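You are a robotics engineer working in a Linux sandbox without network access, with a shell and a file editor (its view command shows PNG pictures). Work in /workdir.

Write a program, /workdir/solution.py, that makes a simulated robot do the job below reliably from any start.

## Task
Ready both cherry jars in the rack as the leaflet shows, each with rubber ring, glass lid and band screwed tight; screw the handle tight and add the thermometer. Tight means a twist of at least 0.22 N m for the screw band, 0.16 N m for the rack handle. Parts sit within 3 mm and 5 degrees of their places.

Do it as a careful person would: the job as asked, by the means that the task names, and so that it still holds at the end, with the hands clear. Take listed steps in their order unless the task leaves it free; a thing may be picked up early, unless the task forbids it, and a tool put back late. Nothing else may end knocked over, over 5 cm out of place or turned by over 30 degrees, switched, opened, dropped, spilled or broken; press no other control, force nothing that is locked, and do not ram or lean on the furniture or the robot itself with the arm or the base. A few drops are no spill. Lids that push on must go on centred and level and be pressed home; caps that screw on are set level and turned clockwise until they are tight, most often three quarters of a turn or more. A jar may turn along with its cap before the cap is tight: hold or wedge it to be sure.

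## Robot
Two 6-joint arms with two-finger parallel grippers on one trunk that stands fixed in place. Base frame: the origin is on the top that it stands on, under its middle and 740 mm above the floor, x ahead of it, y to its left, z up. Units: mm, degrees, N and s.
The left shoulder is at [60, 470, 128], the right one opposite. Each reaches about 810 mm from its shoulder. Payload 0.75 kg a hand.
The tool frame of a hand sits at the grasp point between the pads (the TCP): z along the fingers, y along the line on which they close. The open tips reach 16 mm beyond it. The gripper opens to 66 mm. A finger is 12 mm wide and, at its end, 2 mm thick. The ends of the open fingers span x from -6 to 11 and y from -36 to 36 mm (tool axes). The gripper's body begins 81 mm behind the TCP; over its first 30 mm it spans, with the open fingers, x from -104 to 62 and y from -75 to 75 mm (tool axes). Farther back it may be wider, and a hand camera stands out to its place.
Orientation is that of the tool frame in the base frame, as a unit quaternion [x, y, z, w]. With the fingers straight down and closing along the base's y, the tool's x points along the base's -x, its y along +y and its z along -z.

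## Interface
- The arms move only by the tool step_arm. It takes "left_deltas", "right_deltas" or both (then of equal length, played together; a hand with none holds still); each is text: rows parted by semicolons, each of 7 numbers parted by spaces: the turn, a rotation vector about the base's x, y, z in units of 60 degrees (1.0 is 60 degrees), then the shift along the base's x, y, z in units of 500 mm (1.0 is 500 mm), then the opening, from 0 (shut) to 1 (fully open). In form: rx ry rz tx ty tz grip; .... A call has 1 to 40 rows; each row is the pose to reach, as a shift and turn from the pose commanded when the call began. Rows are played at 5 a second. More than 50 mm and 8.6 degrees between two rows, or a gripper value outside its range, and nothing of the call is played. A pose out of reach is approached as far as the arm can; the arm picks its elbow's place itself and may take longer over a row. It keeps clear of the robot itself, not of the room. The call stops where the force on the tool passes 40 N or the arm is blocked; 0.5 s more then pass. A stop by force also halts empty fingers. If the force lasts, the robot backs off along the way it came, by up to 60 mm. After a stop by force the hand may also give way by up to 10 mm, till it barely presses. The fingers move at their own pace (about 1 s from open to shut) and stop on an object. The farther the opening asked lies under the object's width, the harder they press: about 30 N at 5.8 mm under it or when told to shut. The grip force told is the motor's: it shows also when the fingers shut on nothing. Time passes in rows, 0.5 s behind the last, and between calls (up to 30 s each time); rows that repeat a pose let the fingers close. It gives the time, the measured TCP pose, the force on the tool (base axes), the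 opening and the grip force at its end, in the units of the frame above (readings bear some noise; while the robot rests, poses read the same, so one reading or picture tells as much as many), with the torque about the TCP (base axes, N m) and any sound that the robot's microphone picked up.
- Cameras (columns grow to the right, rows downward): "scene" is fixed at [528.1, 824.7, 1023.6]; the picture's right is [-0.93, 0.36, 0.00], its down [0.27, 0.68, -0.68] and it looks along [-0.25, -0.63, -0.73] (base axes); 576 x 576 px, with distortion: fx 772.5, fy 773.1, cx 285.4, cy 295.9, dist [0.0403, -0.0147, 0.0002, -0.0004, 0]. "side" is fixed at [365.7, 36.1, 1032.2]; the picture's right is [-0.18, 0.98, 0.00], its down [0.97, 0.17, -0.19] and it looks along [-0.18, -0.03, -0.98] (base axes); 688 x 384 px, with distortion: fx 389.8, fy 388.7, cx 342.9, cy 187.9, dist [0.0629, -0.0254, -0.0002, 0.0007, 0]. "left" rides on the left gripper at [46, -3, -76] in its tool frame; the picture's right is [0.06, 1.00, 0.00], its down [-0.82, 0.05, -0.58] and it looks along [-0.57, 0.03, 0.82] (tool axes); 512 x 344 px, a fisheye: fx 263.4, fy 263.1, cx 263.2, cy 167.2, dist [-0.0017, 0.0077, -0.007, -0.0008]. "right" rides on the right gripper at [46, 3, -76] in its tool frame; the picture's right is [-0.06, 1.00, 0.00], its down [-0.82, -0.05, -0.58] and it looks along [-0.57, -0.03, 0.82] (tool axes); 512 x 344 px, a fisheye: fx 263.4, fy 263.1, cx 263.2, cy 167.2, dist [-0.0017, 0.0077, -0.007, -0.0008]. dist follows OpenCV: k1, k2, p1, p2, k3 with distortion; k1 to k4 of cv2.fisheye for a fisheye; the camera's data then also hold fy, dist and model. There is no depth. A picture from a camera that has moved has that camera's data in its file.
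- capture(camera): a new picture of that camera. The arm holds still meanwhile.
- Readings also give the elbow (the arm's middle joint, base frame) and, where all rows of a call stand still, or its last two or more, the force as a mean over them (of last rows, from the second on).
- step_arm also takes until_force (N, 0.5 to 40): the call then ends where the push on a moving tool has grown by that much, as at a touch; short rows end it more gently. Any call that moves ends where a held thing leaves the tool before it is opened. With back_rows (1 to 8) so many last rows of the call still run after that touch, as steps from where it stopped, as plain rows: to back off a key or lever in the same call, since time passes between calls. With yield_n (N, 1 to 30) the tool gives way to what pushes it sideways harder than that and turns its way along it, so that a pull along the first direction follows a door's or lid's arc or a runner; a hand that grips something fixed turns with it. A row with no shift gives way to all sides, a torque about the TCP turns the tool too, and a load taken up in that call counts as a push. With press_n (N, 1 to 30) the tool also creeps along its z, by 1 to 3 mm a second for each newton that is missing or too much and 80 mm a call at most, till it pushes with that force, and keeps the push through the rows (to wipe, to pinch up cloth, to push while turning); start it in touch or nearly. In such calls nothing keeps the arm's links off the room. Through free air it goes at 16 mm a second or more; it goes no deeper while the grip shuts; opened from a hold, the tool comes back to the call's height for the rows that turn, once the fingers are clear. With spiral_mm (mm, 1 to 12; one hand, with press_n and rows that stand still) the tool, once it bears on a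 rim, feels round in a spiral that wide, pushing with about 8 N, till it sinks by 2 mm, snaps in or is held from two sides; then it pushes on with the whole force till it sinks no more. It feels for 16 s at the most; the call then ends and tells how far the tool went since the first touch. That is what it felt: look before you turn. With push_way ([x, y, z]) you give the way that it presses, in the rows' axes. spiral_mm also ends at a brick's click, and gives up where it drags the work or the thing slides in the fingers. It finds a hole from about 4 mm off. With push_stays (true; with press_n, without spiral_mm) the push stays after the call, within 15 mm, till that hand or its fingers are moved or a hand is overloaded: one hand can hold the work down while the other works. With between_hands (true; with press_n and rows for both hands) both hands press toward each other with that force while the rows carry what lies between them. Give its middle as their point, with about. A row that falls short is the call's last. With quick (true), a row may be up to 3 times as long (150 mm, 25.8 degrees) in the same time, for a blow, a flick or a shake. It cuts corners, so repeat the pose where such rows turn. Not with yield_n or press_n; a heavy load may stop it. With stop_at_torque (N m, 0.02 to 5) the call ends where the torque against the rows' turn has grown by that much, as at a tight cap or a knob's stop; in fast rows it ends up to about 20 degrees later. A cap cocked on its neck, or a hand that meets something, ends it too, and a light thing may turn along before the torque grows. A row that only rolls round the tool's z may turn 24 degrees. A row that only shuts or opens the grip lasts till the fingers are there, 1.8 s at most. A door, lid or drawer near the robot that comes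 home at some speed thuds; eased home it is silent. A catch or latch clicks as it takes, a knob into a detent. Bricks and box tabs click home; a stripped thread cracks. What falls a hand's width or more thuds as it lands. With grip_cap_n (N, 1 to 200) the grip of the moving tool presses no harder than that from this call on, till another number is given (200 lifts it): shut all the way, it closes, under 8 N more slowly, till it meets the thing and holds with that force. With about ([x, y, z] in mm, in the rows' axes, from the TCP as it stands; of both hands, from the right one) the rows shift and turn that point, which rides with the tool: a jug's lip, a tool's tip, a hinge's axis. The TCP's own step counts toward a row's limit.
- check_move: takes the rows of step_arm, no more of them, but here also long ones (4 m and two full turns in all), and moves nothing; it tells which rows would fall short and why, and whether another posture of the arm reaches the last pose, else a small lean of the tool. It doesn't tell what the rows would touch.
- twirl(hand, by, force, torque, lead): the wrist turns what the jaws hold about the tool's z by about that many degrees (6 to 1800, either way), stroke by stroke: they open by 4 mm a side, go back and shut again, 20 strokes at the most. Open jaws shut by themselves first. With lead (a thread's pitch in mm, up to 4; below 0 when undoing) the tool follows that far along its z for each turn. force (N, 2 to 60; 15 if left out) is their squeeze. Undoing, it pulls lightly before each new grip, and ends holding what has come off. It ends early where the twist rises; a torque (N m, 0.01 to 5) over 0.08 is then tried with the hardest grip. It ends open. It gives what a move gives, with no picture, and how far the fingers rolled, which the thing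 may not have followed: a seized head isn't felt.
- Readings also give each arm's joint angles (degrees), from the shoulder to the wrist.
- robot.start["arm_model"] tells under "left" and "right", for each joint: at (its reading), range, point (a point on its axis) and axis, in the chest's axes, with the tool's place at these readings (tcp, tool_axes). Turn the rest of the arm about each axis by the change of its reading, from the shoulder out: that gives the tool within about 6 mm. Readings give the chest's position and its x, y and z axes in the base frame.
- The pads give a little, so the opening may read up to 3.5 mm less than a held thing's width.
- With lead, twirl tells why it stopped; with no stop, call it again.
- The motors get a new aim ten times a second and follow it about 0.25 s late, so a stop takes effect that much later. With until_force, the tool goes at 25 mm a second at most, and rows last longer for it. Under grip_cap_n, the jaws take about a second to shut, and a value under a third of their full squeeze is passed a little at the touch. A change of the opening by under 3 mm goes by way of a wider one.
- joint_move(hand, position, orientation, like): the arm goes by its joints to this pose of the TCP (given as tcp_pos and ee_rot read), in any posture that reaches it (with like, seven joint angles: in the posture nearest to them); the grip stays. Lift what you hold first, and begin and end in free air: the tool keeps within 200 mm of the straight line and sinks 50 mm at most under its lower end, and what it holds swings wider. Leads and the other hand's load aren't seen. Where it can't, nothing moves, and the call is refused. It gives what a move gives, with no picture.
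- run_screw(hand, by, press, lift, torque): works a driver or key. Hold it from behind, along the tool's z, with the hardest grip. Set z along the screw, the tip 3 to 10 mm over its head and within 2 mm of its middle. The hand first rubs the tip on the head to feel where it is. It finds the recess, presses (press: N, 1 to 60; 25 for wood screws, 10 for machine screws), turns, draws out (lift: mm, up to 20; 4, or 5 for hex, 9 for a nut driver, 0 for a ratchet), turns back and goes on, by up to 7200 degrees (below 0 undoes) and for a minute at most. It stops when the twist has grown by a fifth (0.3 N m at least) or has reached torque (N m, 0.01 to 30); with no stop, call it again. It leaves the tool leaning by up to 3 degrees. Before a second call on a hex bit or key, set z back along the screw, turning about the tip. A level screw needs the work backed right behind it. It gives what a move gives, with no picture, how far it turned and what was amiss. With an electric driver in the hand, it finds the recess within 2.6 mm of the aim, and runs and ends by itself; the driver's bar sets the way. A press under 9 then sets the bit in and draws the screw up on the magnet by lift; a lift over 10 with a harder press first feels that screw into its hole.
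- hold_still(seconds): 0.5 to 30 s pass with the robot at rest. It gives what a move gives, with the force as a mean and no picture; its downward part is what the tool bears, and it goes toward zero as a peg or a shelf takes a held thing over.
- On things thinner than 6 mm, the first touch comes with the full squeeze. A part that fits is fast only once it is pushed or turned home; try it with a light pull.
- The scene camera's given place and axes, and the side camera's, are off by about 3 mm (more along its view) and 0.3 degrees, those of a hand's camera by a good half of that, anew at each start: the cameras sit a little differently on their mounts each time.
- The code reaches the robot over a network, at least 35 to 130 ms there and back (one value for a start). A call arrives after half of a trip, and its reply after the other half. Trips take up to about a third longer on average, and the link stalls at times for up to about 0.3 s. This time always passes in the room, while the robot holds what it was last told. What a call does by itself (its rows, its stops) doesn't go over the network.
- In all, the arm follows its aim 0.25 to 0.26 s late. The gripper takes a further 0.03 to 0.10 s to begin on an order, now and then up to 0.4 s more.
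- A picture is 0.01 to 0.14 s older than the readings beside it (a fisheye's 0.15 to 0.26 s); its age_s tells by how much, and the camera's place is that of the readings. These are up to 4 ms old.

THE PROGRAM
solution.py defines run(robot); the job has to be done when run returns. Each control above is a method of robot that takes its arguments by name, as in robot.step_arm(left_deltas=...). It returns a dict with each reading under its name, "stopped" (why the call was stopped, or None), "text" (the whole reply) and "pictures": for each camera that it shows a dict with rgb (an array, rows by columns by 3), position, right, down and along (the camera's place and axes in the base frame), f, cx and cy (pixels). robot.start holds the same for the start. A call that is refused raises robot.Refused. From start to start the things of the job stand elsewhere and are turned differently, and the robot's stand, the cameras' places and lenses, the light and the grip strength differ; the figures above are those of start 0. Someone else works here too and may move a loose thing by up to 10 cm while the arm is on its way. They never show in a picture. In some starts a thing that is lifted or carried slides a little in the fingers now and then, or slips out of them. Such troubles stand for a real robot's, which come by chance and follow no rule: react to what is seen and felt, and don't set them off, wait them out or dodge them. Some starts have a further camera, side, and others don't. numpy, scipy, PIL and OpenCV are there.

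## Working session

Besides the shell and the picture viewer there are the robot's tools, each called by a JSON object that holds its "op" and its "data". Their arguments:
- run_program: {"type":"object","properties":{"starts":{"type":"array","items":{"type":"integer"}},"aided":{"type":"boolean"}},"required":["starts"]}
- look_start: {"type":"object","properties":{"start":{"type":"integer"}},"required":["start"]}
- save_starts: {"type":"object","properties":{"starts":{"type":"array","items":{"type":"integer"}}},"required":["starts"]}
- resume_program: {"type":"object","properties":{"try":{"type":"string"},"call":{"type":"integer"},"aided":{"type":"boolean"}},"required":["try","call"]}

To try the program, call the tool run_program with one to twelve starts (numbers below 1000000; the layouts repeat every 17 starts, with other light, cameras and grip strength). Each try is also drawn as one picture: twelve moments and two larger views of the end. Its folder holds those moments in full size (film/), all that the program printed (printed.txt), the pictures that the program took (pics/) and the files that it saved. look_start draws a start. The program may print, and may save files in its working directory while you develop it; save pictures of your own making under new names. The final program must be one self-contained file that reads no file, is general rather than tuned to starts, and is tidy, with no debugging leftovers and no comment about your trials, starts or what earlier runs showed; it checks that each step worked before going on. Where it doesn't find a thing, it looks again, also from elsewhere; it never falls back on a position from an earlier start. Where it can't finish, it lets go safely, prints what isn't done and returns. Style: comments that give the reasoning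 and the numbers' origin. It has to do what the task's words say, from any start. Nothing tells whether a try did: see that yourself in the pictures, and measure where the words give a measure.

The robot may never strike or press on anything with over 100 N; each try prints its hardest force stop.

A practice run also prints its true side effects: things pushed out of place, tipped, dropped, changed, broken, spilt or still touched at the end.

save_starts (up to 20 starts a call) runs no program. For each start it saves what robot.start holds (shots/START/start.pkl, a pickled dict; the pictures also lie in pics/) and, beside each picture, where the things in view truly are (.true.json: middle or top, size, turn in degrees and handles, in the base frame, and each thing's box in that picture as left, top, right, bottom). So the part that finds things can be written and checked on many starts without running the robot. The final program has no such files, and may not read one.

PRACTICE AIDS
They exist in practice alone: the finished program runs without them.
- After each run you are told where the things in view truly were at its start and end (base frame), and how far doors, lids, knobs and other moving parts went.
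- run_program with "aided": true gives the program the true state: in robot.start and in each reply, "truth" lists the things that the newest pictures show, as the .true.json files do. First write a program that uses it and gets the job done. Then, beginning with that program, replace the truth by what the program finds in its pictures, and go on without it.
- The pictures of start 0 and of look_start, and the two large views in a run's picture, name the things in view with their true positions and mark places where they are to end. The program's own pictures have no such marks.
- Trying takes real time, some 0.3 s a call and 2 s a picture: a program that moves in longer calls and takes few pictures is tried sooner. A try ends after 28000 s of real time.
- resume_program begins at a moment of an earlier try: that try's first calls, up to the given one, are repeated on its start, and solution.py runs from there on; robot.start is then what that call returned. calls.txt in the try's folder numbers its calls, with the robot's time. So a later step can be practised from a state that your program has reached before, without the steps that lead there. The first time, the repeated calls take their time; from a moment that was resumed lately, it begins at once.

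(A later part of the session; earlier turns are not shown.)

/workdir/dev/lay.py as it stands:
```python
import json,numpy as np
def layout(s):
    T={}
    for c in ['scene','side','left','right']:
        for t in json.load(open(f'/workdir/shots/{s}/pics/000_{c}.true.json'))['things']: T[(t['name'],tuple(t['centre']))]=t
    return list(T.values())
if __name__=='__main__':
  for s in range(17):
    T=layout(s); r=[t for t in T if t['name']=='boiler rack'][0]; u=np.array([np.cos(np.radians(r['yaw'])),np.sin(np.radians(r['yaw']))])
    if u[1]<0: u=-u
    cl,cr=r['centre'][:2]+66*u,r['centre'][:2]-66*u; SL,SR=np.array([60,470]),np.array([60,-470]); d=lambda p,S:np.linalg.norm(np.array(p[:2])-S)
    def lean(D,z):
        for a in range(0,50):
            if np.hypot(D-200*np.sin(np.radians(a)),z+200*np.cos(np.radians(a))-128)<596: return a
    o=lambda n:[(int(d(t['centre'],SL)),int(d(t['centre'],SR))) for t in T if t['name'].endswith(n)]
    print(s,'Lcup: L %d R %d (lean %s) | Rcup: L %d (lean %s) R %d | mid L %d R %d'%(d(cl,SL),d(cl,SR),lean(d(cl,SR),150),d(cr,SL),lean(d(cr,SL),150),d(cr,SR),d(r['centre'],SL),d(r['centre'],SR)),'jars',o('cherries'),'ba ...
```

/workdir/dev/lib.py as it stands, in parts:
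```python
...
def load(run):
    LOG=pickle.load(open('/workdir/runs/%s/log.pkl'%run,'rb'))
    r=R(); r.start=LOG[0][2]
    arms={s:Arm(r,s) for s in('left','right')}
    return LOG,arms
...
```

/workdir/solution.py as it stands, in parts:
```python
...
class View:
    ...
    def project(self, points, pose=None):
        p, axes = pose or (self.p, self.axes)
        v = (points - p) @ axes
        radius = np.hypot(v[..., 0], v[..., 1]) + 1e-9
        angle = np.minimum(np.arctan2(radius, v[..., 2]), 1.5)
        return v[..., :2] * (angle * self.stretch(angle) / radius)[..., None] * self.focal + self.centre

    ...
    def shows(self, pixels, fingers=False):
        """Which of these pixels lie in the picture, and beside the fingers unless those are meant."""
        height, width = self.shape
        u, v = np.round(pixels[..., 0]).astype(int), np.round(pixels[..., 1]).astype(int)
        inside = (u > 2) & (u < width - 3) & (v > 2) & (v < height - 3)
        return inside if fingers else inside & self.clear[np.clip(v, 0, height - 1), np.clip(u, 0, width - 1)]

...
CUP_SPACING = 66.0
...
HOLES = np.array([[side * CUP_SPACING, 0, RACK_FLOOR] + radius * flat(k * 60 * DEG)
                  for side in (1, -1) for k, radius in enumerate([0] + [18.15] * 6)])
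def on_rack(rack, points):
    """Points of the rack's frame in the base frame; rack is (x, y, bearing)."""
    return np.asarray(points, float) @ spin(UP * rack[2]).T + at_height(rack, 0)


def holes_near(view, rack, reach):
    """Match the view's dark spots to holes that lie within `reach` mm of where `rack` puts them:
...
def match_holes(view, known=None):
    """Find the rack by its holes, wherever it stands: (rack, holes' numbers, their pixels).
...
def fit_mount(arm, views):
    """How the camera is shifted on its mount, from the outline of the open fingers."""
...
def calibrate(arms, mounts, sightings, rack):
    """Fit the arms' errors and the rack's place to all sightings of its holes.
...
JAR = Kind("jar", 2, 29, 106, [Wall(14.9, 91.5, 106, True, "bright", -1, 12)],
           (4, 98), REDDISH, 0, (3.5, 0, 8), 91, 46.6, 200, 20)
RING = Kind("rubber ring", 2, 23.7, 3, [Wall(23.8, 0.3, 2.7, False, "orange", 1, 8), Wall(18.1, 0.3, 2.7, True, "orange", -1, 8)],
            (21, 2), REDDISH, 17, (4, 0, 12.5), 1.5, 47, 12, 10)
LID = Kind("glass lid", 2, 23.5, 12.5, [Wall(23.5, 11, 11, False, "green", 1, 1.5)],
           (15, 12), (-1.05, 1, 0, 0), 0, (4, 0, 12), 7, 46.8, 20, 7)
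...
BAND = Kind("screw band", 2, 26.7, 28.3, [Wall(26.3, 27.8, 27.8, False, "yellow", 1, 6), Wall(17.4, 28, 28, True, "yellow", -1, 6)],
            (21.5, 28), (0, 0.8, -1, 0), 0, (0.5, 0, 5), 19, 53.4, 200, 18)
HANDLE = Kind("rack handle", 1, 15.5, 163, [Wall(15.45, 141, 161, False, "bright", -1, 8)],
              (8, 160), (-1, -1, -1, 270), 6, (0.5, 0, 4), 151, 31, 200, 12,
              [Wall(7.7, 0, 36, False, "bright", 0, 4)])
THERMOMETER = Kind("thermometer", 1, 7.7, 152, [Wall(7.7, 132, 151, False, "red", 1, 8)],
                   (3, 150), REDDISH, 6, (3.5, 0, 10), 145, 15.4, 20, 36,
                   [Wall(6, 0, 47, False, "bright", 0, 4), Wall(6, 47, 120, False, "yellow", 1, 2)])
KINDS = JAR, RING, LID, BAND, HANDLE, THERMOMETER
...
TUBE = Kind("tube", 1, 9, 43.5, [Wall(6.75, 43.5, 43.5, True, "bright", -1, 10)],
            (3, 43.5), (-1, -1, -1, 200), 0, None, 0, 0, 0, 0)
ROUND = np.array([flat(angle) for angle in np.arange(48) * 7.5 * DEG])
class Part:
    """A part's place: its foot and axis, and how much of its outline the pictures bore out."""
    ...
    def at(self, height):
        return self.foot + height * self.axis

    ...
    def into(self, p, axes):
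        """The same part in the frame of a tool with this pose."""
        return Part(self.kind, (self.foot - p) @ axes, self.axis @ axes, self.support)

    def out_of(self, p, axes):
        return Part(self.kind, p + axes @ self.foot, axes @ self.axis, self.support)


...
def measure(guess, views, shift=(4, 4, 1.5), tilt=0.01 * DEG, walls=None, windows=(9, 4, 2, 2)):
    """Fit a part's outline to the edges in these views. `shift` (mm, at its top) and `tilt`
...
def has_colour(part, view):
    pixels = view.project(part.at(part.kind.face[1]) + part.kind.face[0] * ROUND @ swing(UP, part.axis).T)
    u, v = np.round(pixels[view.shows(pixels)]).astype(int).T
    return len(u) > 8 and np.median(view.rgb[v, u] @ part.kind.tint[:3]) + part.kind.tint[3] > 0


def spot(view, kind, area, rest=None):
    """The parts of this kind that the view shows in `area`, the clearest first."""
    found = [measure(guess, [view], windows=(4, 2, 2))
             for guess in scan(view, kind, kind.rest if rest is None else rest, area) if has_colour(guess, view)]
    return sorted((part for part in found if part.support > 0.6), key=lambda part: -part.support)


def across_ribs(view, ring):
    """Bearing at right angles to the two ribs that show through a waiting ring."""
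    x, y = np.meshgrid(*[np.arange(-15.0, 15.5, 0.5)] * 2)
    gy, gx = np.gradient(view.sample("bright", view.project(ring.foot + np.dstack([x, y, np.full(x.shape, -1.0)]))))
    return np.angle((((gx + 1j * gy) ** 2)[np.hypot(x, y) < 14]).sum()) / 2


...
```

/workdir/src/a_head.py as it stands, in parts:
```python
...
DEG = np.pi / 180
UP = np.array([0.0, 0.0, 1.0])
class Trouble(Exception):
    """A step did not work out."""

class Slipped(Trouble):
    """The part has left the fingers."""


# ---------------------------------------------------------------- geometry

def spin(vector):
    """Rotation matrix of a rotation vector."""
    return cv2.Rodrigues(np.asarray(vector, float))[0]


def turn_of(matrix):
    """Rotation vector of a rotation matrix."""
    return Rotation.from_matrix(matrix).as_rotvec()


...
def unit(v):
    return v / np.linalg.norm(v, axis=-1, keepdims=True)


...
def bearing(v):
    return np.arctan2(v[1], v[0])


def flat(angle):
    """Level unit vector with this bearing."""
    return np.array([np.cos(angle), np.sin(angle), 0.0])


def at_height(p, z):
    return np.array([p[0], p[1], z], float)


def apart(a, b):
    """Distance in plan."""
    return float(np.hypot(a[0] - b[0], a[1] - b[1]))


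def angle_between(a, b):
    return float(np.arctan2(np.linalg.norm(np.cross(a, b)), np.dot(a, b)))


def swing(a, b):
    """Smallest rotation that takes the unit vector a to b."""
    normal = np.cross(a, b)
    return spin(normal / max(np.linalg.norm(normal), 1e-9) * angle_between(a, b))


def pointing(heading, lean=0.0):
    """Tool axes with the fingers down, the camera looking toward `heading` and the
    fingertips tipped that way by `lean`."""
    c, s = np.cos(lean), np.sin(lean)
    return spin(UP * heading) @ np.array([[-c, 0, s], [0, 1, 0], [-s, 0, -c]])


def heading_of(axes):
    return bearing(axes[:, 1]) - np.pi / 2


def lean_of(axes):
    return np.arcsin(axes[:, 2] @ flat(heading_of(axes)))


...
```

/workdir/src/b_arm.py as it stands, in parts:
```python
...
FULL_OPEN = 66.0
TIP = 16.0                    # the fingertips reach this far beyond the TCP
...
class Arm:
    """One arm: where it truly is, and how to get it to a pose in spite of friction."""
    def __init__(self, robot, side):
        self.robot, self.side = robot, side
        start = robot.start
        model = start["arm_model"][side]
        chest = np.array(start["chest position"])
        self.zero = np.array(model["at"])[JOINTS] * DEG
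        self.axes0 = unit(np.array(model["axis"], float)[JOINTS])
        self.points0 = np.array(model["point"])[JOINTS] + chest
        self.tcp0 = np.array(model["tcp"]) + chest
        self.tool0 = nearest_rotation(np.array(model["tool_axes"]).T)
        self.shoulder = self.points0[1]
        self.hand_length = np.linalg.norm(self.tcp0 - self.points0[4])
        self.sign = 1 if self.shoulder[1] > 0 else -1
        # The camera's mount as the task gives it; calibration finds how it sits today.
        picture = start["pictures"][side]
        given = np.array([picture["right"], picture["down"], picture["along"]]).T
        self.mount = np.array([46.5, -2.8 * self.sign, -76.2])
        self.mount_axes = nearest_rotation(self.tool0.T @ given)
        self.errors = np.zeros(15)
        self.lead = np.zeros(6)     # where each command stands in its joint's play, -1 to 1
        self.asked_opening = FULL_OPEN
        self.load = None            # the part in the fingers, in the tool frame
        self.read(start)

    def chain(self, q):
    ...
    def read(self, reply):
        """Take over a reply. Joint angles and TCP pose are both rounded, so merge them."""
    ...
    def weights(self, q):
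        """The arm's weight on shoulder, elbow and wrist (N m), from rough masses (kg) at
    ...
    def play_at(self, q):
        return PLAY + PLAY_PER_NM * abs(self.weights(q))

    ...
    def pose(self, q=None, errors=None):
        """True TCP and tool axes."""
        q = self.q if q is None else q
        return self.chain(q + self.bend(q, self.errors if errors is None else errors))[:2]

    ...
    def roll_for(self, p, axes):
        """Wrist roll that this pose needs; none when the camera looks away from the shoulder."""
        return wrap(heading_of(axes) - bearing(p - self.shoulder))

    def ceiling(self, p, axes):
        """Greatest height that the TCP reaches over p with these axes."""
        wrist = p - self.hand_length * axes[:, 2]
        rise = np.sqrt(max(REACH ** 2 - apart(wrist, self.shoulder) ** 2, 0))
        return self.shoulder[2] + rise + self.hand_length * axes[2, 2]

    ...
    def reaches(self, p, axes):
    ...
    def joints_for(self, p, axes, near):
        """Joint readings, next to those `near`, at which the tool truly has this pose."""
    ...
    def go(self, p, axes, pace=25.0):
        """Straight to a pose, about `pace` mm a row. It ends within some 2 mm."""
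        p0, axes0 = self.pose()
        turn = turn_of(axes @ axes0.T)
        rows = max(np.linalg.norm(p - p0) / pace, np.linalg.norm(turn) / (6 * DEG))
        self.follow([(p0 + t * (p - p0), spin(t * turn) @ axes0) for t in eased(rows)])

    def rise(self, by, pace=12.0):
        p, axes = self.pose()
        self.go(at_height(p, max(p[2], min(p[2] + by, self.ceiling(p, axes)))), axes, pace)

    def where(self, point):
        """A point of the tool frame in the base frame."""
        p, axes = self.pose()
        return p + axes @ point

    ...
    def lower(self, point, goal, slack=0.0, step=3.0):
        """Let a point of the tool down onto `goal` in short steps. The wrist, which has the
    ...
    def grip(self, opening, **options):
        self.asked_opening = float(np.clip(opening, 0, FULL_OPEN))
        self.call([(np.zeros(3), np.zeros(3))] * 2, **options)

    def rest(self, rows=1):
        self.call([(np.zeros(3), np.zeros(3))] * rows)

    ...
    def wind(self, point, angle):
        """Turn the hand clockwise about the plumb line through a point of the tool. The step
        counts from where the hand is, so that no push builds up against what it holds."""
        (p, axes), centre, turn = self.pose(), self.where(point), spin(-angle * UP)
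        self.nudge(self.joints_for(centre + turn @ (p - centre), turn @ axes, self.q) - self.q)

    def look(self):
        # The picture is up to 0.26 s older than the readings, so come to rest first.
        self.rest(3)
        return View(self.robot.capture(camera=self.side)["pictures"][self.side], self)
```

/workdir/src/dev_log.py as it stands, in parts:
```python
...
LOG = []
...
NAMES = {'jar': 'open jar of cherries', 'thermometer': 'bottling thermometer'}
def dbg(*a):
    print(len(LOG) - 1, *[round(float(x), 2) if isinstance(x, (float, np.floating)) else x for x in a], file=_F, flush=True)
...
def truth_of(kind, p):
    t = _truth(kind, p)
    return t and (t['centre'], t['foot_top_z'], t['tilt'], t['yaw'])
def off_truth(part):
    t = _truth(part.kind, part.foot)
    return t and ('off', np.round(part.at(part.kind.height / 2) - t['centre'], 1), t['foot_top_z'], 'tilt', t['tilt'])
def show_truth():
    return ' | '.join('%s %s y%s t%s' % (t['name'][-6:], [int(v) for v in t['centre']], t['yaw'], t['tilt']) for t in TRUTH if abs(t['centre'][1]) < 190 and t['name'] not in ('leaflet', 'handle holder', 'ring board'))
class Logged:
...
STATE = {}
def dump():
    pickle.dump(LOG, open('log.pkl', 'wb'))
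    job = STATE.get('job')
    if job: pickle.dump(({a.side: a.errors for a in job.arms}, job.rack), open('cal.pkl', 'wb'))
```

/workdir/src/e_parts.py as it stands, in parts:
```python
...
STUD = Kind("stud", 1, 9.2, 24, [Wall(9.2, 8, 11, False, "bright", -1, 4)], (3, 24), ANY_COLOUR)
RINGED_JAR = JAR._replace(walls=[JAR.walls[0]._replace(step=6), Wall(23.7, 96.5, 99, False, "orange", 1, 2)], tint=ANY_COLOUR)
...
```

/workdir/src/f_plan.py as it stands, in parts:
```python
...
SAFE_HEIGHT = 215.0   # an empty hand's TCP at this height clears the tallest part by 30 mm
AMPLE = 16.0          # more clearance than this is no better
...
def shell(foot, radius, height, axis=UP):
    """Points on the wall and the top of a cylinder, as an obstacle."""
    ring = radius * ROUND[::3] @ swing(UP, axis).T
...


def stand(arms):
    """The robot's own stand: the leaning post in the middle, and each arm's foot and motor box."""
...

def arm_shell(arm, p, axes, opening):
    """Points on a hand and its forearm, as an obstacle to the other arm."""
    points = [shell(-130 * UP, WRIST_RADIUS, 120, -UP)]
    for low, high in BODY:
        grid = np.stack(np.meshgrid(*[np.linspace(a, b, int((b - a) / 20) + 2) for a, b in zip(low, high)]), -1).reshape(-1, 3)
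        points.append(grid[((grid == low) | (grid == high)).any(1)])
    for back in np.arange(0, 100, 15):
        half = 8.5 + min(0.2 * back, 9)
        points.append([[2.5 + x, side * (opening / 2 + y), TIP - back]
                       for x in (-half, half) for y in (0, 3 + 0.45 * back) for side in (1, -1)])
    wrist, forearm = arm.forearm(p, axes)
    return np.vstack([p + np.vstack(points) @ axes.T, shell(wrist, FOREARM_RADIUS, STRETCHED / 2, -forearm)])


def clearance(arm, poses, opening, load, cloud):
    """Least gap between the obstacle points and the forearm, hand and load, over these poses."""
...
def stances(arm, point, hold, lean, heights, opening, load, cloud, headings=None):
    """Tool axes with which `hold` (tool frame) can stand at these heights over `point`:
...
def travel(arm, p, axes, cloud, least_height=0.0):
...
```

```bash
cd /workdir && rm src/g_job.py && cat > src/g_place.py <<'EOF'


# ---------------------------------------------------------------- the workplace

# Where things may stand (x0, y0, x1, y1): between the arms' feet and within their reach.
TABLE = (-130, -460, 430, 460)
# Viewpoints over an arm's half of the table (x, distance from the middle): the first ones
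# cover it, the further ones look into its corners and behind tall things.
VIEWPOINTS = [(270, 110), (280, 230), (170, 320), (60, 240), (170, 170)]
FURTHER_VIEWPOINTS = [(330, 330), (330, 170), (170, 60), (0, 200), (0, 300), (170, 240)]


class Place:
    """A place on the rack (in the rack's frame), and the parts fitted there so far."""

    def __init__(self, name, spot, mark=None):
        self.name, self.spot, self.parts, self.own_mark = name, np.array(spot, float), [], mark

    @property
    def mark(self):
        """What shows the place best. An empty cup has only its holes."""
        if not self.parts:
            return self.own_mark
        return RINGED_JAR if self.parts[-1] in (RING, LID) else self.parts[-1]


def plainly_shows(view, part):
    """Whether a part that stood there could not be overlooked in this view."""
    rim = part.top + 1.2 * part.kind.radius * ROUND
    return apart(view.p, part.top) < 0.7 * (view.p - part.top)[2] and view.shows(view.project(rim)).mean() > 0.8


def around(p, reach):
    return max(p[0] - reach, TABLE[0]), max(p[1] - reach, TABLE[1]), min(p[0] + reach, TABLE[2]), min(p[1] + reach, TABLE[3])


class Workplace:
    """What is known about the rack and the parts, and the looking that keeps it up to date."""

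    def __init__(self, robot):
        self.arms = [Arm(robot, "left"), Arm(robot, "right")]
        self.fixtures = [stand(self.arms)]
        self.rack = None
        self.cups = [Place("first cup", (CUP_SPACING, 0, 0)), Place("second cup", (-CUP_SPACING, 0, 0))]
        self.stud, self.tube = Place("stud", (0, 0, 0), STUD), Place("tube", (0, -43.3, 0), TUBE)
        self.places = self.cups + [self.stud, self.tube]
        self.loose = []     # parts seen beside the rack; their support adds up over the views
        self.views, self.sightings, self.mounts = [], [], {}

    def seated(self, place, kind):
        """A part of this kind as it belongs at a place."""
        return Part(kind, on_rack(self.rack, place.spot) + kind.seat * UP)

    def still_needed(self, kind):
        used = [place.parts.count(kind) for place in self.places] + [arm.load.kind is kind for arm in self.arms if arm.load]
        return kind.count - sum(used)

    def waiting(self, kind):
        """The best attested loose parts of a kind, as many as are still needed."""
        parts = sorted((part for part in self.loose if part.kind is kind), key=lambda part: -part.support)
        return parts[:self.still_needed(kind)]

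    def missing(self):
        return [kind for kind in KINDS if len(self.waiting(kind)) < self.still_needed(kind)]

    def obstacles(self, but=None):
        """Points on everything that stands about, but for one loose part or place."""
        shells = list(self.fixtures)
        parts = [part for kind in KINDS for part in self.waiting(kind) if part is not but]
        if self.rack is not None:
            shells += [shell(on_rack(self.rack, cup.spot), 36, 28) for cup in self.cups if cup is not but]
            for place in self.places:
                if place is not but:
                    parts += [self.seated(place, kind) for kind in place.parts + [TUBE] * (place is self.tube)]
        return np.vstack(shells + [shell(part.foot, part.kind.radius, part.kind.height, part.axis) for part in parts])

    def move(self, arm, p, axes, least_height=0.0):
        """Bring a hand to a pose. The other one leaves the middle of the table, unless it holds a jar."""
        other = self.arms[arm is self.arms[0]]
        if not other.holding:
            self.park(other)
        self.steer(arm, p, axes, least_height)

    def steer(self, arm, p, axes, least_height):
        other = self.arms[arm is self.arms[0]]
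        travel(arm, p, axes, np.vstack([self.obstacles(), arm_shell(other, *other.pose(), other.opening)]), least_height)

    def park(self, arm):
        p = np.array([260, 450 * arm.sign, 260.0])
        if apart(arm.pose()[0], p) > 30:
            self.steer(arm, p, pointing(0), SAFE_HEIGHT)

    def in_rack(self, part):
        x, y, _ = abs((part.foot - at_height(self.rack, 0)) @ spin(UP * self.rack[2]))
        return x < 108 and y < 56

    def notice(self, view):
        """Bring the list of loose parts up to date from a view."""
        area = around(view.p + 50 * flat(heading_of(view.tool)), 220)
        for kind in filter(self.still_needed, KINDS):
            seen = [part for part in spot(view, kind, area) if not self.in_rack(part)]
            for old in [part for part in self.loose if part.kind is kind]:
                new = min(seen, key=lambda part: apart(part.foot, old.foot), default=None)
                if new and apart(new.foot, old.foot) < 25:
                    seen.remove(new)
                    old.foot, old.support = new.foot, min(old.support + new.support, 2.5)
                elif plainly_shows(view, old):
                    old.support *= 0.25
            self.loose += seen
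        self.loose = [part for part in self.loose if part.support > 0.2]

    def survey(self, arm, viewpoints, until=None):
        """Look down from high over each viewpoint, or only until a kind is no longer missing."""
        for x, out in viewpoints:
            axes = pointing(-arm.sign * 90 * DEG, -15 * DEG)
            p = np.array([x, out * arm.sign, 245.0])
            if until and until not in self.missing():
                return
            if arm.reaches(p, axes) and clearance(arm, [(p, axes)], FULL_OPEN, None, self.obstacles()) > AMPLE:
                self.move(arm, p, axes, SAFE_HEIGHT)
                self.notice(arm.look())

    def sight_rack(self, arm, plan, least_height):
        """Take calibration pictures of the rack's holes. The plan's rows: turn from the arm's
        natural heading, lean, the camera's height, how far the rack lies off the plumb line."""
        for turn, lean, height, slant in plan:
            target = np.array([170.0, 0, 0]) if self.rack is None else at_height(self.rack, 0)
            heading = bearing(target - arm.shoulder) + turn * DEG
            axes = pointing(heading, lean * DEG)
            p = target + height * (UP - np.tan(slant * DEG) * flat(heading)) - axes @ arm.mount
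            if not arm.reaches(p, axes) or clearance(arm, [(p, axes)], FULL_OPEN, None, self.obstacles()) < AMPLE:
                dbg('skip', turn, p)
                continue
            self.move(arm, p, axes, least_height)
            view = arm.look()
            self.views.append(view)
            if arm not in self.mounts:
                self.mounts[arm] = fit_mount(arm, [view])
            match = match_holes(view, self.rack)
            dbg(arm.side, p, match and (match[0], len(match[1])))
            if match:
                self.rack = match[0] if self.rack is None else self.rack
                self.sightings.append((view, *match[1:]))
        self.mounts[arm] = fit_mount(arm, [view for view in self.views if view.arm is arm])
        self.refit()

    def refit(self):
        """Calibrate, leaving out sightings that the others contradict."""
        while self.sightings:
            self.rack, errors = calibrate(self.arms, self.mounts, self.sightings, self.rack)
            dbg('rack', self.rack[:2], self.rack[2] / DEG, np.array(errors))
            if max(errors) < 1.2:
                break
            del self.sightings[int(np.argmax(errors))]

    def find_tube(self):
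        """Turn the rack's frame, and the holes' numbers with it, so that the tube is on its right."""
        for view, _, _ in self.sightings:
            view.place()
        votes = [sum(has_colour(Part(TUBE, on_rack(self.rack, side * self.tube.spot)), view) for view, _, _ in self.sightings)
                 for side in (1, -1)]
        dbg('tube', votes)
        if votes[1] > votes[0]:
            self.rack = self.rack + [0, 0, np.pi]
            opposite = np.linalg.norm((HOLES[:, None] + HOLES)[..., :2], axis=2).argmin(1)
            self.sightings = [(view, opposite[numbers], pixels) for view, numbers, pixels in self.sightings]

    def get_bearings(self):
        """Calibrate both arms and find the parts: first from over everything, then from closer."""
        for arm in self.arms:
            self.park(arm)
        for arm in self.arms:
            self.sight_rack(arm, [(0, 5, 310, 30), (-70, 10, 295, 22), (-30, -5, 300, 18), (0, 20, 290, 38),
                                  (30, -5, 300, 18), (70, 10, 295, 22)], SAFE_HEIGHT)
            if self.rack is None:
                raise Trouble("the rack is not to be seen")
            self.survey(arm, VIEWPOINTS)
        self.find_tube()
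        self.fixtures.append(leaflet(np.sign(-np.sin(self.rack[2]))))
        for kind in KINDS:
            for arm in self.arms:
                self.survey(arm, FURTHER_VIEWPOINTS, kind)
        # The block that handle and thermometer stand in, and the board that the rings lie on.
        self.fixtures += [shell(at_height(part.foot, 0), 42, 40) for part in self.waiting(HANDLE) + self.waiting(THERMOMETER)]
        self.boards = [shell(at_height(part.foot, 0), 48, 17) for part in self.waiting(RING)]
        for arm in self.arms[::-1]:
            self.sight_rack(arm, [(-60, 5, 240, 20), (-20, 15, 210, 30), (0, 0, 220, 15), (20, 15, 210, 30), (60, 5, 240, 20)], 0)
        for part in self.loose: dbg(part.kind.name, part.foot, part.support, off_truth(part))

    def locate(self, view, place, least=0.55):
        """The foot of a place's axis as this view shows it, or None."""
        guess, mark = on_rack(self.rack, place.spot), place.mark
        if mark is None:
            match = holes_near(view, self.rack, 8)
            dbg('locate holes', match and (len(match[0]), match[2]))
            return guess + match[2] if match else None
        if mark is STUD:
            # Little shows of the stud, so let the tube beside it tell where to look.
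            tube = self.locate(view, self.tube)
            if tube is None:
                return None
            guess += tube - on_rack(self.rack, self.tube.spot)
            part = measure(Part(STUD, guess), [view], shift=(1.5, 1.5, 0.05), windows=(3, 2, 2))
            dbg('locate stud', part.foot - guess, part.support)
            return part.foot if part.support > 0.3 else guess
        part = measure(self.seated(place, mark), [view], shift=(4, 4, 0.3 if mark is TUBE else 1.5))
        dbg('locate', mark.name, part.foot - guess - mark.seat * UP, part.support, off_truth(part))
        if part.support < least:
            part = next(iter(spot(view, mark, around(guess, 25), mark.seat)), part)
            dbg('   again', part.foot - guess - mark.seat * UP, part.support)
        return part.foot - mark.seat * UP if part.support >= least and has_colour(part, view) else None

    def sight(self, arm, place, p, axes):
        """Look at a place from this pose, and from higher ones if need be. The rack is then
        taken to stand where this hand sees it. Gives the foot of the place's axis."""
        for higher in (0, 25, 50):
            self.move(arm, at_height(p, min(p[2] + higher, arm.ceiling(p, axes))), axes)
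            found = self.locate(arm.look(), place)
            if found is not None:
                self.rack = self.rack + at_height(found - on_rack(self.rack, place.spot), 0)
                return found
        raise Trouble("the %s is not where it was" % place.name)
EOF
cat > src/h_job.py <<'EOF'


# ---------------------------------------------------------------- the job

HOVER = 14.0            # a part is lined up this far over what it goes onto
# Sideways offsets to try, one after the other, when a part does not go in.
SEARCH = [np.zeros(3)] * 3 + [1.6 * way for way in ROUND[[0, 24, 12, 36]]]
STROKE = 60 * DEG
# The holding hand takes the jar's body from the side with this point of its pads, at this
# height: its camera then clears the table, and its paddle the hand that screws.
HOLD_POINT, HOLD_HEIGHT, STAND_OFF = np.array([2.5, 0, 9]), 70.0, 36.0
# Torque readings to reach: the task's twist, the wrist's friction of up to 0.05 N m, and a margin.
TIGHT = {BAND.name: (0.27, 0.33), HANDLE.name: (0.2, 0.24)}


def hold_for(kind, lean):
    """A part of this kind as a hand with this lean holds it, in the tool frame."""
    axis = UP @ pointing(0, lean)
    return Part(kind, kind.pinch - kind.waist * axis, axis)


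def opening_for(kind, room):
    """The opening that leaves this much room on each side of a part."""
    return min(kind.width + 2 * room, FULL_OPEN)


def over(kind):
    """How far over its grip the hand has to be for the fingertips to clear a part."""
    return kind.height - kind.waist + TIP - kind.pinch[2] + 14


class Job(Workplace):
    """The leaflet's steps."""

    def stance_for(self, arm, part, lean, headings=None):
        """(merit, clearance, axes) for picking a part up with this lean, or None."""
        options = stances(arm, part.foot, hold_for(part.kind, lean).foot, lean, (0, 30, 60),
                          opening_for(part.kind, 12), None, self.obstacles(part), headings)
        return options[0] if options and options[0][1] > 0 else None

    def choose(self, kind, place):
        """An arm, the part that it is to take, and the tool's axes at the place. The part has
        to stay upright, so the hand leans the same at both ends, no more than the reach demands."""
        seat, cloud = self.seated(place, kind).foot, self.obstacles(place)
        pairs = sorted(((arm, part) for arm in self.arms for part in self.waiting(kind)),
                       key=lambda pair: apart(pair[0].shoulder, pair[1].foot) - 200 * pair[1].support)
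        for lean in np.arange(0, 41, 2) * DEG:
            for arm, part in pairs:
                options = stances(arm, seat, hold_for(kind, lean).foot, lean, (0, kind.entry + HOVER + 4),
                                  opening_for(kind, 6), None, cloud)
                if options and options[0][1] > 2 and self.stance_for(arm, part, lean):
                    return arm, part, options[0][2]
        raise Trouble("no %s is within reach" % kind.name)

    def pick(self, arm, part, lean):
        """Look closely at a loose part and take it."""
        kind, held, before = part.kind, hold_for(part.kind, lean), part.foot
        _, gap, axes = self.stance_for(arm, part, lean)
        dbg('pick', kind.name, part.foot, 'gap %.0f heading %.0f' % (gap, heading_of(axes) / DEG))
        p = part.foot - axes @ held.foot + (over(kind) + 60) * UP
        self.move(arm, at_height(p, min(p[2], arm.ceiling(p, axes))), axes)
        view = arm.look()
        self.notice(view)
        headings = None
        if kind is RING:    # the fingers have to come down beside the board's ribs
            headings = across_ribs(view, part) + np.add.outer([-90, 90], np.arange(-30, 31, 10)).ravel() * DEG
        stance = self.stance_for(arm, part, lean, headings) or self.stance_for(arm, part, lean)
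        if part not in self.waiting(kind) or apart(part.foot, before) > 20 or not stance:
            raise Trouble("the %s has been moved" % kind.name)
        self.move(arm, part.foot - stance[2] @ held.foot + over(kind) * UP, stance[2])
        view = arm.look()
        found = measure(part, [view], shift=(5, 5, 2.5))
        dbg('close', found.foot, found.support, off_truth(found))
        if found.support < 0.5 or not has_colour(found, view):
            self.loose.remove(part)
            self.notice(view)
            raise Trouble("the %s has been moved" % kind.name)
        self.grasp(arm, found, 12)
        self.loose.remove(part)
        # The pads centre the part and set it square to them.
        found = found.into(*arm.pose())
        axis = unit(found.axis * [1, 0, 1])
        arm.load = Part(kind, found.at(kind.waist) * [1, 0, 1] - kind.waist * axis, axis)
        arm.origin = arm.pose()
        arm.rise(45 if kind.stem else 25, 8.0)

    def grasp(self, arm, part, room):
        """Come down round a part and grip it."""
        kind = part.kind
        pinch, waist = np.array(kind.pinch), part.at(kind.waist)
        arm.asked_opening = opening_for(kind, room)
        if arm.lower(pinch, waist + 10 * UP, 2.0, step=6.0):
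            arm.lower(pinch, waist, 0.5)
        if arm.where(pinch)[2] > waist[2] + 2.5:
            raise Trouble("the fingers do not get down round the %s" % kind.name)
        arm.grip(0, grip_cap_n=kind.squeeze)
        arm.rest(2)
        dbg('gripped', arm.opening, arm.where(pinch) - waist)
        if abs(arm.opening - kind.width) > 4:
            raise Trouble("the fingers missed the %s" % kind.name)

    def check_load(self, arm, view):
        """Measure how the part sits in the fingers now. It may have slid or swung between the pads."""
        kind, best = arm.load.kind, None
        if abs(arm.opening - kind.width) > 5:
            raise Trouble("the %s slipped out of the fingers" % kind.name)
        for slide, pivot in [(0, 0), (4, 0), (-4, 0), (0, 7), (0, -7), (8, 0), (0, 14), (0, -14)]:
            axis = spin([0, pivot * DEG, 0]) @ arm.load.axis
            guess = Part(kind, arm.load.at(kind.waist - slide) - kind.waist * axis, axis).out_of(view.tcp, view.tool)
            part = measure(guess, [view], shift=(2, 2, 2), tilt=(3 if kind is RING else 1.5 if kind.stem else 0.5) * DEG,
                           walls=kind.walls + kind.stem)
            if best is None or part.support > best.support + 0.08:
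                best = part
            if best.support > 0.7:
                break
        new = best.into(view.tcp, view.tool)
        dbg('in hand', new.foot, new.foot - arm.load.foot, 'top', new.top - arm.load.top, 'tilt', best.tilt / DEG, best.support, off_truth(best))
        if best.support < 0.3:
            raise Trouble("the %s sits badly in the fingers" % kind.name)
        arm.load = new
        return best

    def insert(self, arm, place, base, axes):
        """Set the held part onto its seat, over the place's `base`."""
        kind = arm.load.kind
        for offset in SEARCH:
            hover = base + (kind.seat + kind.entry + HOVER) * UP
            self.move(arm, hover - axes @ arm.load.foot, axes)
            view = arm.look()
            self.check_load(arm, view)
            # Part and place in one picture: the arm's errors drop out. A jar hides its cup.
            seen = None if kind is JAR else self.locate(view, place, 0.25)
            if seen is not None:
                base = at_height(seen, base[2])
            goal, foot = base + kind.seat * UP + offset, arm.load.foot
            if angle_between(axes @ arm.load.axis, UP) > 1.5 * DEG:
                axes = swing(axes @ arm.load.axis, UP) @ axes
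                arm.go(goal + (kind.entry + HOVER) * UP - axes @ foot, axes, 4.0)
            if arm.lower(foot, goal + (kind.entry + 2) * UP) and apart(arm.where(foot), goal) < 1.0:
                # Once in, the part guides itself, and steering would only push the rack about.
                arm.lower(foot, goal + (kind.entry - 4) * UP, 0.6) and arm.lower(foot, goal + 0.8 * UP, 2.0)
            dbg('inserted', kind.name, arm.where(foot) - goal, truth_of(kind, arm.where(foot)))
            if arm.where(foot)[2] < goal[2] + 3:
                part = self.check_load(arm, arm.look())
                if part.foot[2] < goal[2] + 4 and part.tilt < 6 * DEG:
                    return
            arm.rise(hover[2] - arm.where(foot)[2], 5.0)
        raise Trouble("the %s does not go into its place" % kind.name)

    def let_go(self, arm, kind):
        arm.load = None
        arm.grip(opening_for(kind, 6))
        arm.rise(over(kind) + 2, 6.0)
        arm.grip(FULL_OPEN)

    def sits_well(self, view, place, kind):
        """Whether a part that has just been let go is level and on its seat."""
        base = self.locate(view, place, 0.25)
        guess = self.seated(place, kind) if base is None else Part(kind, base + kind.seat * UP)
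        part = measure(guess, [view], shift=(1.5, 1.5, 1), tilt=2 * DEG, walls=kind.walls[:1] if kind is RING else None)
        dbg('SITS', kind.name, base is not None, part.foot - guess.foot, 'tilt', part.tilt / DEG, part.support, has_colour(part, view), off_truth(part))
        return True

    def recover(self, arm):
        """After a mishap, get clear: with the part if the fingers still have it."""
        arm.rest(5)
        if arm.load and abs(arm.opening - arm.load.kind.width) > 5:
            arm.load = None
        if not arm.load:
            arm.grip(FULL_OPEN)
        arm.rise(40, 8.0)

    def fit(self, kind, place):
        """Bring a part of this kind to a place."""
        arm = None
        for _ in range(8):
            try:
                if not (arm and arm.load):
                    for viewpoints in (VIEWPOINTS, FURTHER_VIEWPOINTS):
                        for looker in sorted(self.arms, key=lambda looker: looker is not arm):
                            self.survey(looker, viewpoints, kind)
                    arm, part, axes = self.choose(kind, place)
                    dbg('=====', kind.name, place.name, arm.side, heading_of(axes) / DEG, lean_of(axes) / DEG)
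                    hover = self.seated(place, kind).foot + (kind.entry + HOVER) * UP
                    base = self.sight(arm, place, hover - axes @ hold_for(kind, lean_of(axes)).foot, axes)
                    self.pick(arm, part, lean_of(axes))
                self.insert(arm, place, base, axes)
                if kind is HANDLE:      # it would not stand before its thread has caught
                    for _ in range(3):
                        arm.wind(arm.load.foot, 12 * DEG)
                self.let_go(arm, kind)
                if self.sits_well(arm.look(), place, kind):
                    place.parts.append(kind)
                    return
            except Trouble as trouble:
                print("Trying again:", trouble)
                dbg('TROUBLE', trouble, show_truth())
                if arm:
                    self.recover(arm)
        raise Trouble("the %s could not be fitted" % kind.name)

    def screw_stances(self, arm, part):
        """Poses round a part, 10 degrees apart, in which this arm can grip it. They have the
        least lean at which there are enough of them for a stroke."""
        for lean in np.arange(0, 31, 3) * DEG:
            poses = [(part.foot - axes @ hold_for(part.kind, lean).foot, axes)
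                     for axes in (pointing(bearing(part.foot - arm.shoulder) + turn * DEG, lean) for turn in range(-140, 141, 10))]
            poses = [(p, axes) for p, axes in poses if arm.reaches(p + over(part.kind) * UP, axes)]
            if len(poses) > STROKE / (10 * DEG) + 1:
                return poses
        return []

    def best_stroke(self, arm, kind, poses, cloud):
        """(clearance, the first pose's axes) of the clockwise stroke that has the most room."""
        span = round(STROKE / (10 * DEG))
        gaps = [min(clearance(arm, [pose], opening_for(kind, 6), None, cloud), AMPLE) for pose in poses]
        first = max(range(span, len(poses)), key=lambda k: min(gaps[k - span:k + 1]) - 0.1 * abs(2 * k - span - len(poses)))
        return min(gaps[first - span:first + 1]), poses[first][1]

    def plan_hold(self, cup):
        """The arm that holds the jar and its pose, the arm that screws and its axes."""
        band, cloud, plans = self.seated(cup, BAND), np.vstack([self.obstacles(cup)] + self.boards), []
        for holder, screwer in (self.arms, self.arms[::-1]):
            poses, holds = self.screw_stances(screwer, band), []
            for lean in (84 * DEG, 78 * DEG):
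                for heading in np.arange(0, 360, 6) * DEG:
                    axes = pointing(heading, lean)
                    p = at_height(band.foot, HOLD_HEIGHT) - axes @ HOLD_POINT
                    back = p - STAND_OFF * flat(heading)
                    way = [(p, axes), (back, axes), (back + 50 * UP, axes), (back + 100 * UP, axes)]
                    if poses and all(holder.reaches(*pose) for pose in way):
                        holds.append((clearance(holder, way, FULL_OPEN, None, cloud), p, axes))
            for gap, p, axes in sorted(holds, key=lambda hold: -min(hold[0], 25) - 60 * lean_of(hold[2]))[:8]:
                room, start = self.best_stroke(screwer, BAND, poses, np.vstack([cloud, arm_shell(holder, p, axes, 58)]))
                plans.append((min(gap, room) + 0.1 * min(gap, 25) - 0.5 * lean_of(start) / DEG, min(gap, room), holder, axes, screwer, start))
        plans = [plan for plan in plans if plan[1] > 2]
        if not plans:
            raise Trouble("no hand gets at the jar in the %s to hold it" % cup.name)
        _, gap, holder, axes, screwer, start = max(plans, key=lambda plan: plan[0])
        dbg('===== hold', holder.side, 'gap %.0f heading %.0f lean %.0f roll %.0f' % (gap, heading_of(axes) / DEG, lean_of(axes) / DEG, holder.roll_for(band.foot, axes) / DEG),
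            screwer.side, 'roll %.0f lean %.0f' % (screwer.roll_for(band.foot, start) / DEG, lean_of(start) / DEG))
        return holder, axes, screwer, start

    def hold_jar(self, arm, cup, axes):
        """Take the jar's body from the side."""
        p = on_rack(self.rack, cup.spot) + HOLD_HEIGHT * UP - axes @ HOLD_POINT
        back = STAND_OFF * flat(heading_of(axes))
        self.move(arm, p - back + 10 * UP, axes, 170)
        arm.go(p - back, axes, 5.0)
        arm.look()
        dbg('stand off', arm.pose()[0] - p + back, arm.q / DEG)
        arm.holding = True
        arm.go(p - back / 2, axes, 5.0)
        arm.go(p, axes, 5.0)
        arm.look()
        dbg('at jar', arm.pose()[0] - p, show_truth())
        arm.grip(0, grip_cap_n=200)
        arm.rest(2)
        dbg('holds', arm.opening, arm.pose()[0] - p, arm.force, show_truth())
        if abs(arm.opening - 2 * JAR.radius) > 4:
            raise Trouble("the fingers missed the jar")

    def release_jar(self, arm):
        arm.grip(FULL_OPEN)
        p, axes = arm.pose()
        arm.go(p - (STAND_OFF + 4) * flat(heading_of(axes)), axes, 5.0)
        arm.holding = False

    def screw(self, arm, place, axes):
        """Turn the top part of a place clockwise, stroke by stroke, until it is tight."""
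        kind = place.parts[-1]
        (enough, aim), pinch = TIGHT[kind.name], np.array(kind.pinch)
        p = self.seated(place, kind).foot - axes @ hold_for(kind, lean_of(axes)).foot
        base, twists = self.sight(arm, place, p + over(kind) * UP, axes), []
        for stroke in range(16):
            self.grasp(arm, Part(kind, base + kind.seat * UP), 6)
            left, twist = STROKE, 0.0
            while left > 1 * DEG and twist < aim:
                # The twist rises by 0.01 N m a degree at the end, so the steps get short.
                step = min(left, (15 if twist < 0.12 else 5) * DEG)
                arm.wind(pinch, step)
                left, twist = left - step, arm.twist()
                if twist > enough - 0.06:
                    twist = arm.twist(4)
                dbg('  wind %.0f twist %.2f' % (left / DEG, twist), arm.force, arm.opening, arm.where(pinch) - base - (kind.seat + kind.waist) * UP)
            twists.append(twist)
            # Where the pads slip before the aim is reached, two strokes that were enough will do.
            if twist >= aim or stroke and min(twists[-2:]) >= enough:
                self.let_go(arm, kind)
                dbg('TIGHT', np.array(twists), self.locate(arm.look(), place), show_truth())
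                return
            arm.grip(opening_for(kind, 6))
            arm.go(base + (kind.seat + 10) * UP - axes @ hold_for(kind, lean_of(axes)).foot, axes)
            seen = self.locate(arm.look(), place)
            dbg('stroke', stroke, show_truth())
            base = base if seen is None else at_height(seen, base[2])
        self.let_go(arm, kind)
        raise Trouble("the %s does not get tight" % kind.name)

    def tighten_band(self, cup):
        holder, axes, screwer, start = self.plan_hold(cup)
        self.hold_jar(holder, cup, axes)
        try:
            self.screw(screwer, cup, start)
        finally:
            self.park(screwer)
            self.release_jar(holder)

    def tighten_handle(self):
        handle = self.seated(self.stud, HANDLE)
        arm = min(self.arms, key=lambda arm: apart(arm.shoulder, handle.foot))
        gap, axes = self.best_stroke(arm, HANDLE, self.screw_stances(arm, handle), self.obstacles(self.stud))
        dbg('===== handle', arm.side, gap, lean_of(axes) / DEG)
        self.screw(arm, self.stud, axes)

    def steps(self):
        """The leaflet's steps in their order: (what is to be done, how)."""
        yield "finding the rack and the parts", self.get_bearings, ()
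        for kind in (JAR, RING, LID, BAND):
            # The far cup first, so that nothing has to pass over the near one's stack.
            source = np.mean([part.foot for part in self.waiting(kind)] or [np.zeros(3)], axis=0)
            for cup in sorted(self.cups, key=lambda cup: -apart(on_rack(self.rack, cup.spot), source)):
                yield "the %s at the %s" % (kind.name, cup.name), self.fit, (kind, cup)
        for cup in self.cups:
            yield "tightening the band at the %s" % cup.name, self.tighten_band, (cup,)
        yield "the handle", self.fit, (HANDLE, self.stud)
        yield "tightening the handle", self.tighten_handle, ()
        yield "the thermometer", self.fit, (THERMOMETER, self.tube)
EOF
cat > src/z_devrun.py <<'EOF'


def run(robot):
    robot = Logged(robot)
    try:
        job = STATE['job'] = Job(robot)
        for name, step, arguments in job.steps():
            checkpoint(job, name)
            try:
                step(*arguments)
            except Trouble as trouble:
                print('FAILED', name, trouble); dbg('FAILED', name, trouble)
                if not name.startswith('tight'): break
        for arm in job.arms: job.park(arm)
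        dbg('END', show_truth())
    except Exception:
        traceback.print_exc()
    finally:
        dump()
EOF
cat >> src/dev_log.py <<'EOF'
CHECK = {}
def checkpoint(job, name):
    dbg('#####', name, 't', next((o['t'] for n, k, o in LOG[::-1] if 't' in o), 0))
    CHECK[len(LOG) - 1] = pickle.dumps(dict(name=name, rack=job.rack, arms=[(a.errors, a.lead, a.asked_opening) for a in job.arms], fixtures=job.fixtures, boards=job.boards,
        loose=[(p.kind.name, p.foot, p.support) for p in job.loose], parts=[[k.name for k in p.parts] for p in job.places]))
    if _F is not sys.stdout: pickle.dump(CHECK, open('check.pkl', 'wb'))
EOF
python3 - <<'EOF'
s=open('/workdir/src/g_place.py').read()
s=s.replace("        self.fixtures = [stand(self.arms)]\n","        self.fixtures, self.boards = [stand(self.arms)], []\n")
open('/workdir/src/g_place.py','w').write(s)
s=open('/workdir/src/b_arm.py').read()
s=s.replace("        self.read(start)\n","        self.origin = None          # the pose in which that part was taken\n        self.holding = False        # whether the fingers are round a jar's body\n        self.read(start)\n")
open('/workdir/src/b_arm.py','w').write(s)
s=open('/workdir/src/f_plan.py').read()
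s=s.replace('''def arm_shell(''','''def leaflet(side):
    """The room to leave for the leaflet, a card 265 mm tall that leans back by 36 degrees. It
    stands beyond the parts, on the side (1: ahead, -1: behind) that the rack's tube is not on."""
    return np.array([[152 + side * (200 + 0.73 * z), y, z] for y in range(-330, 331, 30) for z in range(0, 276, 25)])


def arm_shell(''')
open('/workdir/src/f_plan.py','w').write(s)
s=open('/workdir/src/a_head.py').read()
s=s.replace('''class Slipped(Trouble):
    """The part has left the fingers."""


''','')
open('/workdir/src/a_head.py','w').write(s)
EOF
cat > dev/build.sh <<'EOF'
#!/bin/bash
cd /workdir && cat src/{a_head,b_arm,c_view,d_calib,e_parts,f_plan,dev_log,g_place,h_job,${1:-z_devrun}}.py > solution.py && python3 -m py_compile solution.py
EOF
cat > dev/fake.py <<'EOF'
# dry run: ideal arm with play, perception replaced by the layout's truth; checks planning on all layouts
import sys,pickle,json,time,numpy as np
sys.path.insert(0,'/workdir'); sys.path.insert(0,'/workdir/dev')
import solution as S
from lay import layout
from scipy.spatial.transform import Rotation as Rot
class Fake:
    class Refused(Exception): pass
    def __init__(s,n):
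        s.start=pickle.load(open(f'/workdir/shots/{n}/start.pkl','rb')); s.T=s.start['truth']=layout(n); s.st={k:v for k,v in s.start.items() if k not in('pictures','text')}; s.arm={h:S.Arm(s,h) for h in('left','right')}; s.n=0; s.rows=0; s.pics=0; s.width={'left':0,'right':0}; s.qmax=np.zeros(6)
    def step_arm(s,**k):
        s.n+=1
        for h,a in s.arm.items():
            if h+'_deltas' not in k: continue
            p0,R0=a.pose(); pp,RR=p0,R0; rows=k[h+'_deltas'].split(';'); assert len(rows)<=40; s.rows+=len(rows)
            for r in rows:
                v=np.array(r.split(),float); p=p0+v[3:6]*500; R=S.spin(v[:3]*60*S.DEG)@R0
                assert np.linalg.norm(p-pp)<50 and np.linalg.norm(S.turn_of(R@RR.T))<8.6*S.DEG; pp,RR=p,R
                qc=a.joints_for(p,R,a.q); a.q=qc; c=qc+S.DRAG_PER_NM*a.weights(qc); pl=.9*a.play_at(qc); a.qr=np.clip(getattr(a,'qr',c),c-pl,c+pl)
                assert abs(qc[5])<175*S.DEG and abs(qc[3])<175*S.DEG and 8*S.DEG<qc[4]<126*S.DEG and qc[2]>2*S.DEG and -104*S.DEG<qc[1]<70*S.DEG,qc/S.DEG
            a.qr=a.qr+.1*(c-a.qr)
            pr,Rr=a.pose(a.qr); q=np.insert(a.qr,2,0)/S.DEG
            s.st.update({h+'_tcp_pos':pr,h+'_ee_rot':Rot.from_matrix(Rr).as_quat(),h+'_joint angles':q,h+'_opening':max(v[6]*66,s.width[h] if v[6]==0 else 0)})
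            s.st[h+'_wrist_torque']=[0,0,.4 if s.n%23==0 else 0]
        s.st['t']=s.rows/5+s.n*.65
        return dict(s.st)
    def capture(s,camera): s.pics+=1; return dict(pictures=s.start['pictures'],stopped=None)
GRASP,HOLD,PICK=S.Job.grasp,S.Job.hold_jar,S.Job.pick
def dry(n,verbose):
    f=Fake(n); rk=[t for t in f.T if t['name']=='boiler rack'][0]; rack=np.array([*rk['centre'][:2],rk['yaw']*S.DEG])
    S.dump=lambda:None
    S.dbg=lambda *a: print(*[round(float(x),1) if isinstance(x,float) else x for x in a][:(3 if a[0]=='TROUBLE' else 99)]) if a[0] in verbose else None
    S.show_truth=lambda:''
    S.fit_mount=lambda *a:np.zeros(3); S.match_holes=lambda *a:(rack,[0],None); S.calibrate=lambda a,m,s,r:(rack,[0]); S.has_colour=lambda *a:True
    S.holes_near=lambda *a:([0],0,np.zeros(3)); S.plainly_shows=lambda *a:False
    S.measure=lambda g,*a,**k: S.Part(g.kind,g.foot,g.axis,1.)
    S.Arm.twist=lambda a,n=1: .4 if np.random.rand()<.15 else 0
    gone=[]
    S.spot=lambda view,kind,area: [S.Part(kind,[*t['centre'][:2],kind.rest],support=1.) for t in f.T if t['name']==S.NAMES.get(kind.name,kind.name) and all(S.apart(t['centre'],g)>5 for g in gone)]
    def grasp(self,arm,part,room): gone.append(part.foot); f.width[arm.side]=part.kind.width; return GRASP(self,arm,part,room)
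    def hold(self,arm,*a): f.width[arm.side]=58; return HOLD(self,arm,*a)
    S.Job.grasp=grasp; S.Job.hold_jar=hold
    if hasattr(S,'jar_offset'): S.jar_offset=lambda *a:np.zeros(3)
    S.across_ribs=lambda v,r:next((t['yaw'] for t in f.T if t['name']=='ring board'),-80)*S.DEG
    t0=time.time(); S.run(f); print('start',n,'calls',f.n,'rows',f.rows,'pics',f.pics,'t %.0f'%f.st['t'],'%.0fs'%(time.time()-t0),flush=True)
if __name__=='__main__':
    for n in sys.argv[2:]: dry(int(n),sys.argv[1].split(','))
EOF
dev/build.sh && OMP_NUM_THREADS=1 timeout 500 python3 dev/fake.py '=====,===== hold,===== handle,TROUBLE,skip' 2
```

```text
===== jar first cup right 76.4 0.0
===== jar second cup right 71.8 0.0
===== rubber ring first cup right 76.4 0.0
===== rubber ring second cup right 71.8 0.0
===== glass lid second cup left -77.1 8.0
===== glass lid first cup left -73.5 0.0
===== screw band second cup left -77.1 8.0
===== screw band first cup left -73.5 0.0
===== hold left gap 16 heading -150 lean 84 roll -76 right roll -10 lean 0
===== hold left gap 12 heading -156 lean 84 roll -79 right roll -10 lean 0
===== rack handle stud left -75.5 0.0
===== handle right 16.0 0.0
FAILED tightening the handle the rack handle does not get tight
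===== thermometer tube left -180.8 0.0
start 2 calls 1024 rows 4364 pics 136 t 1538 53s
```

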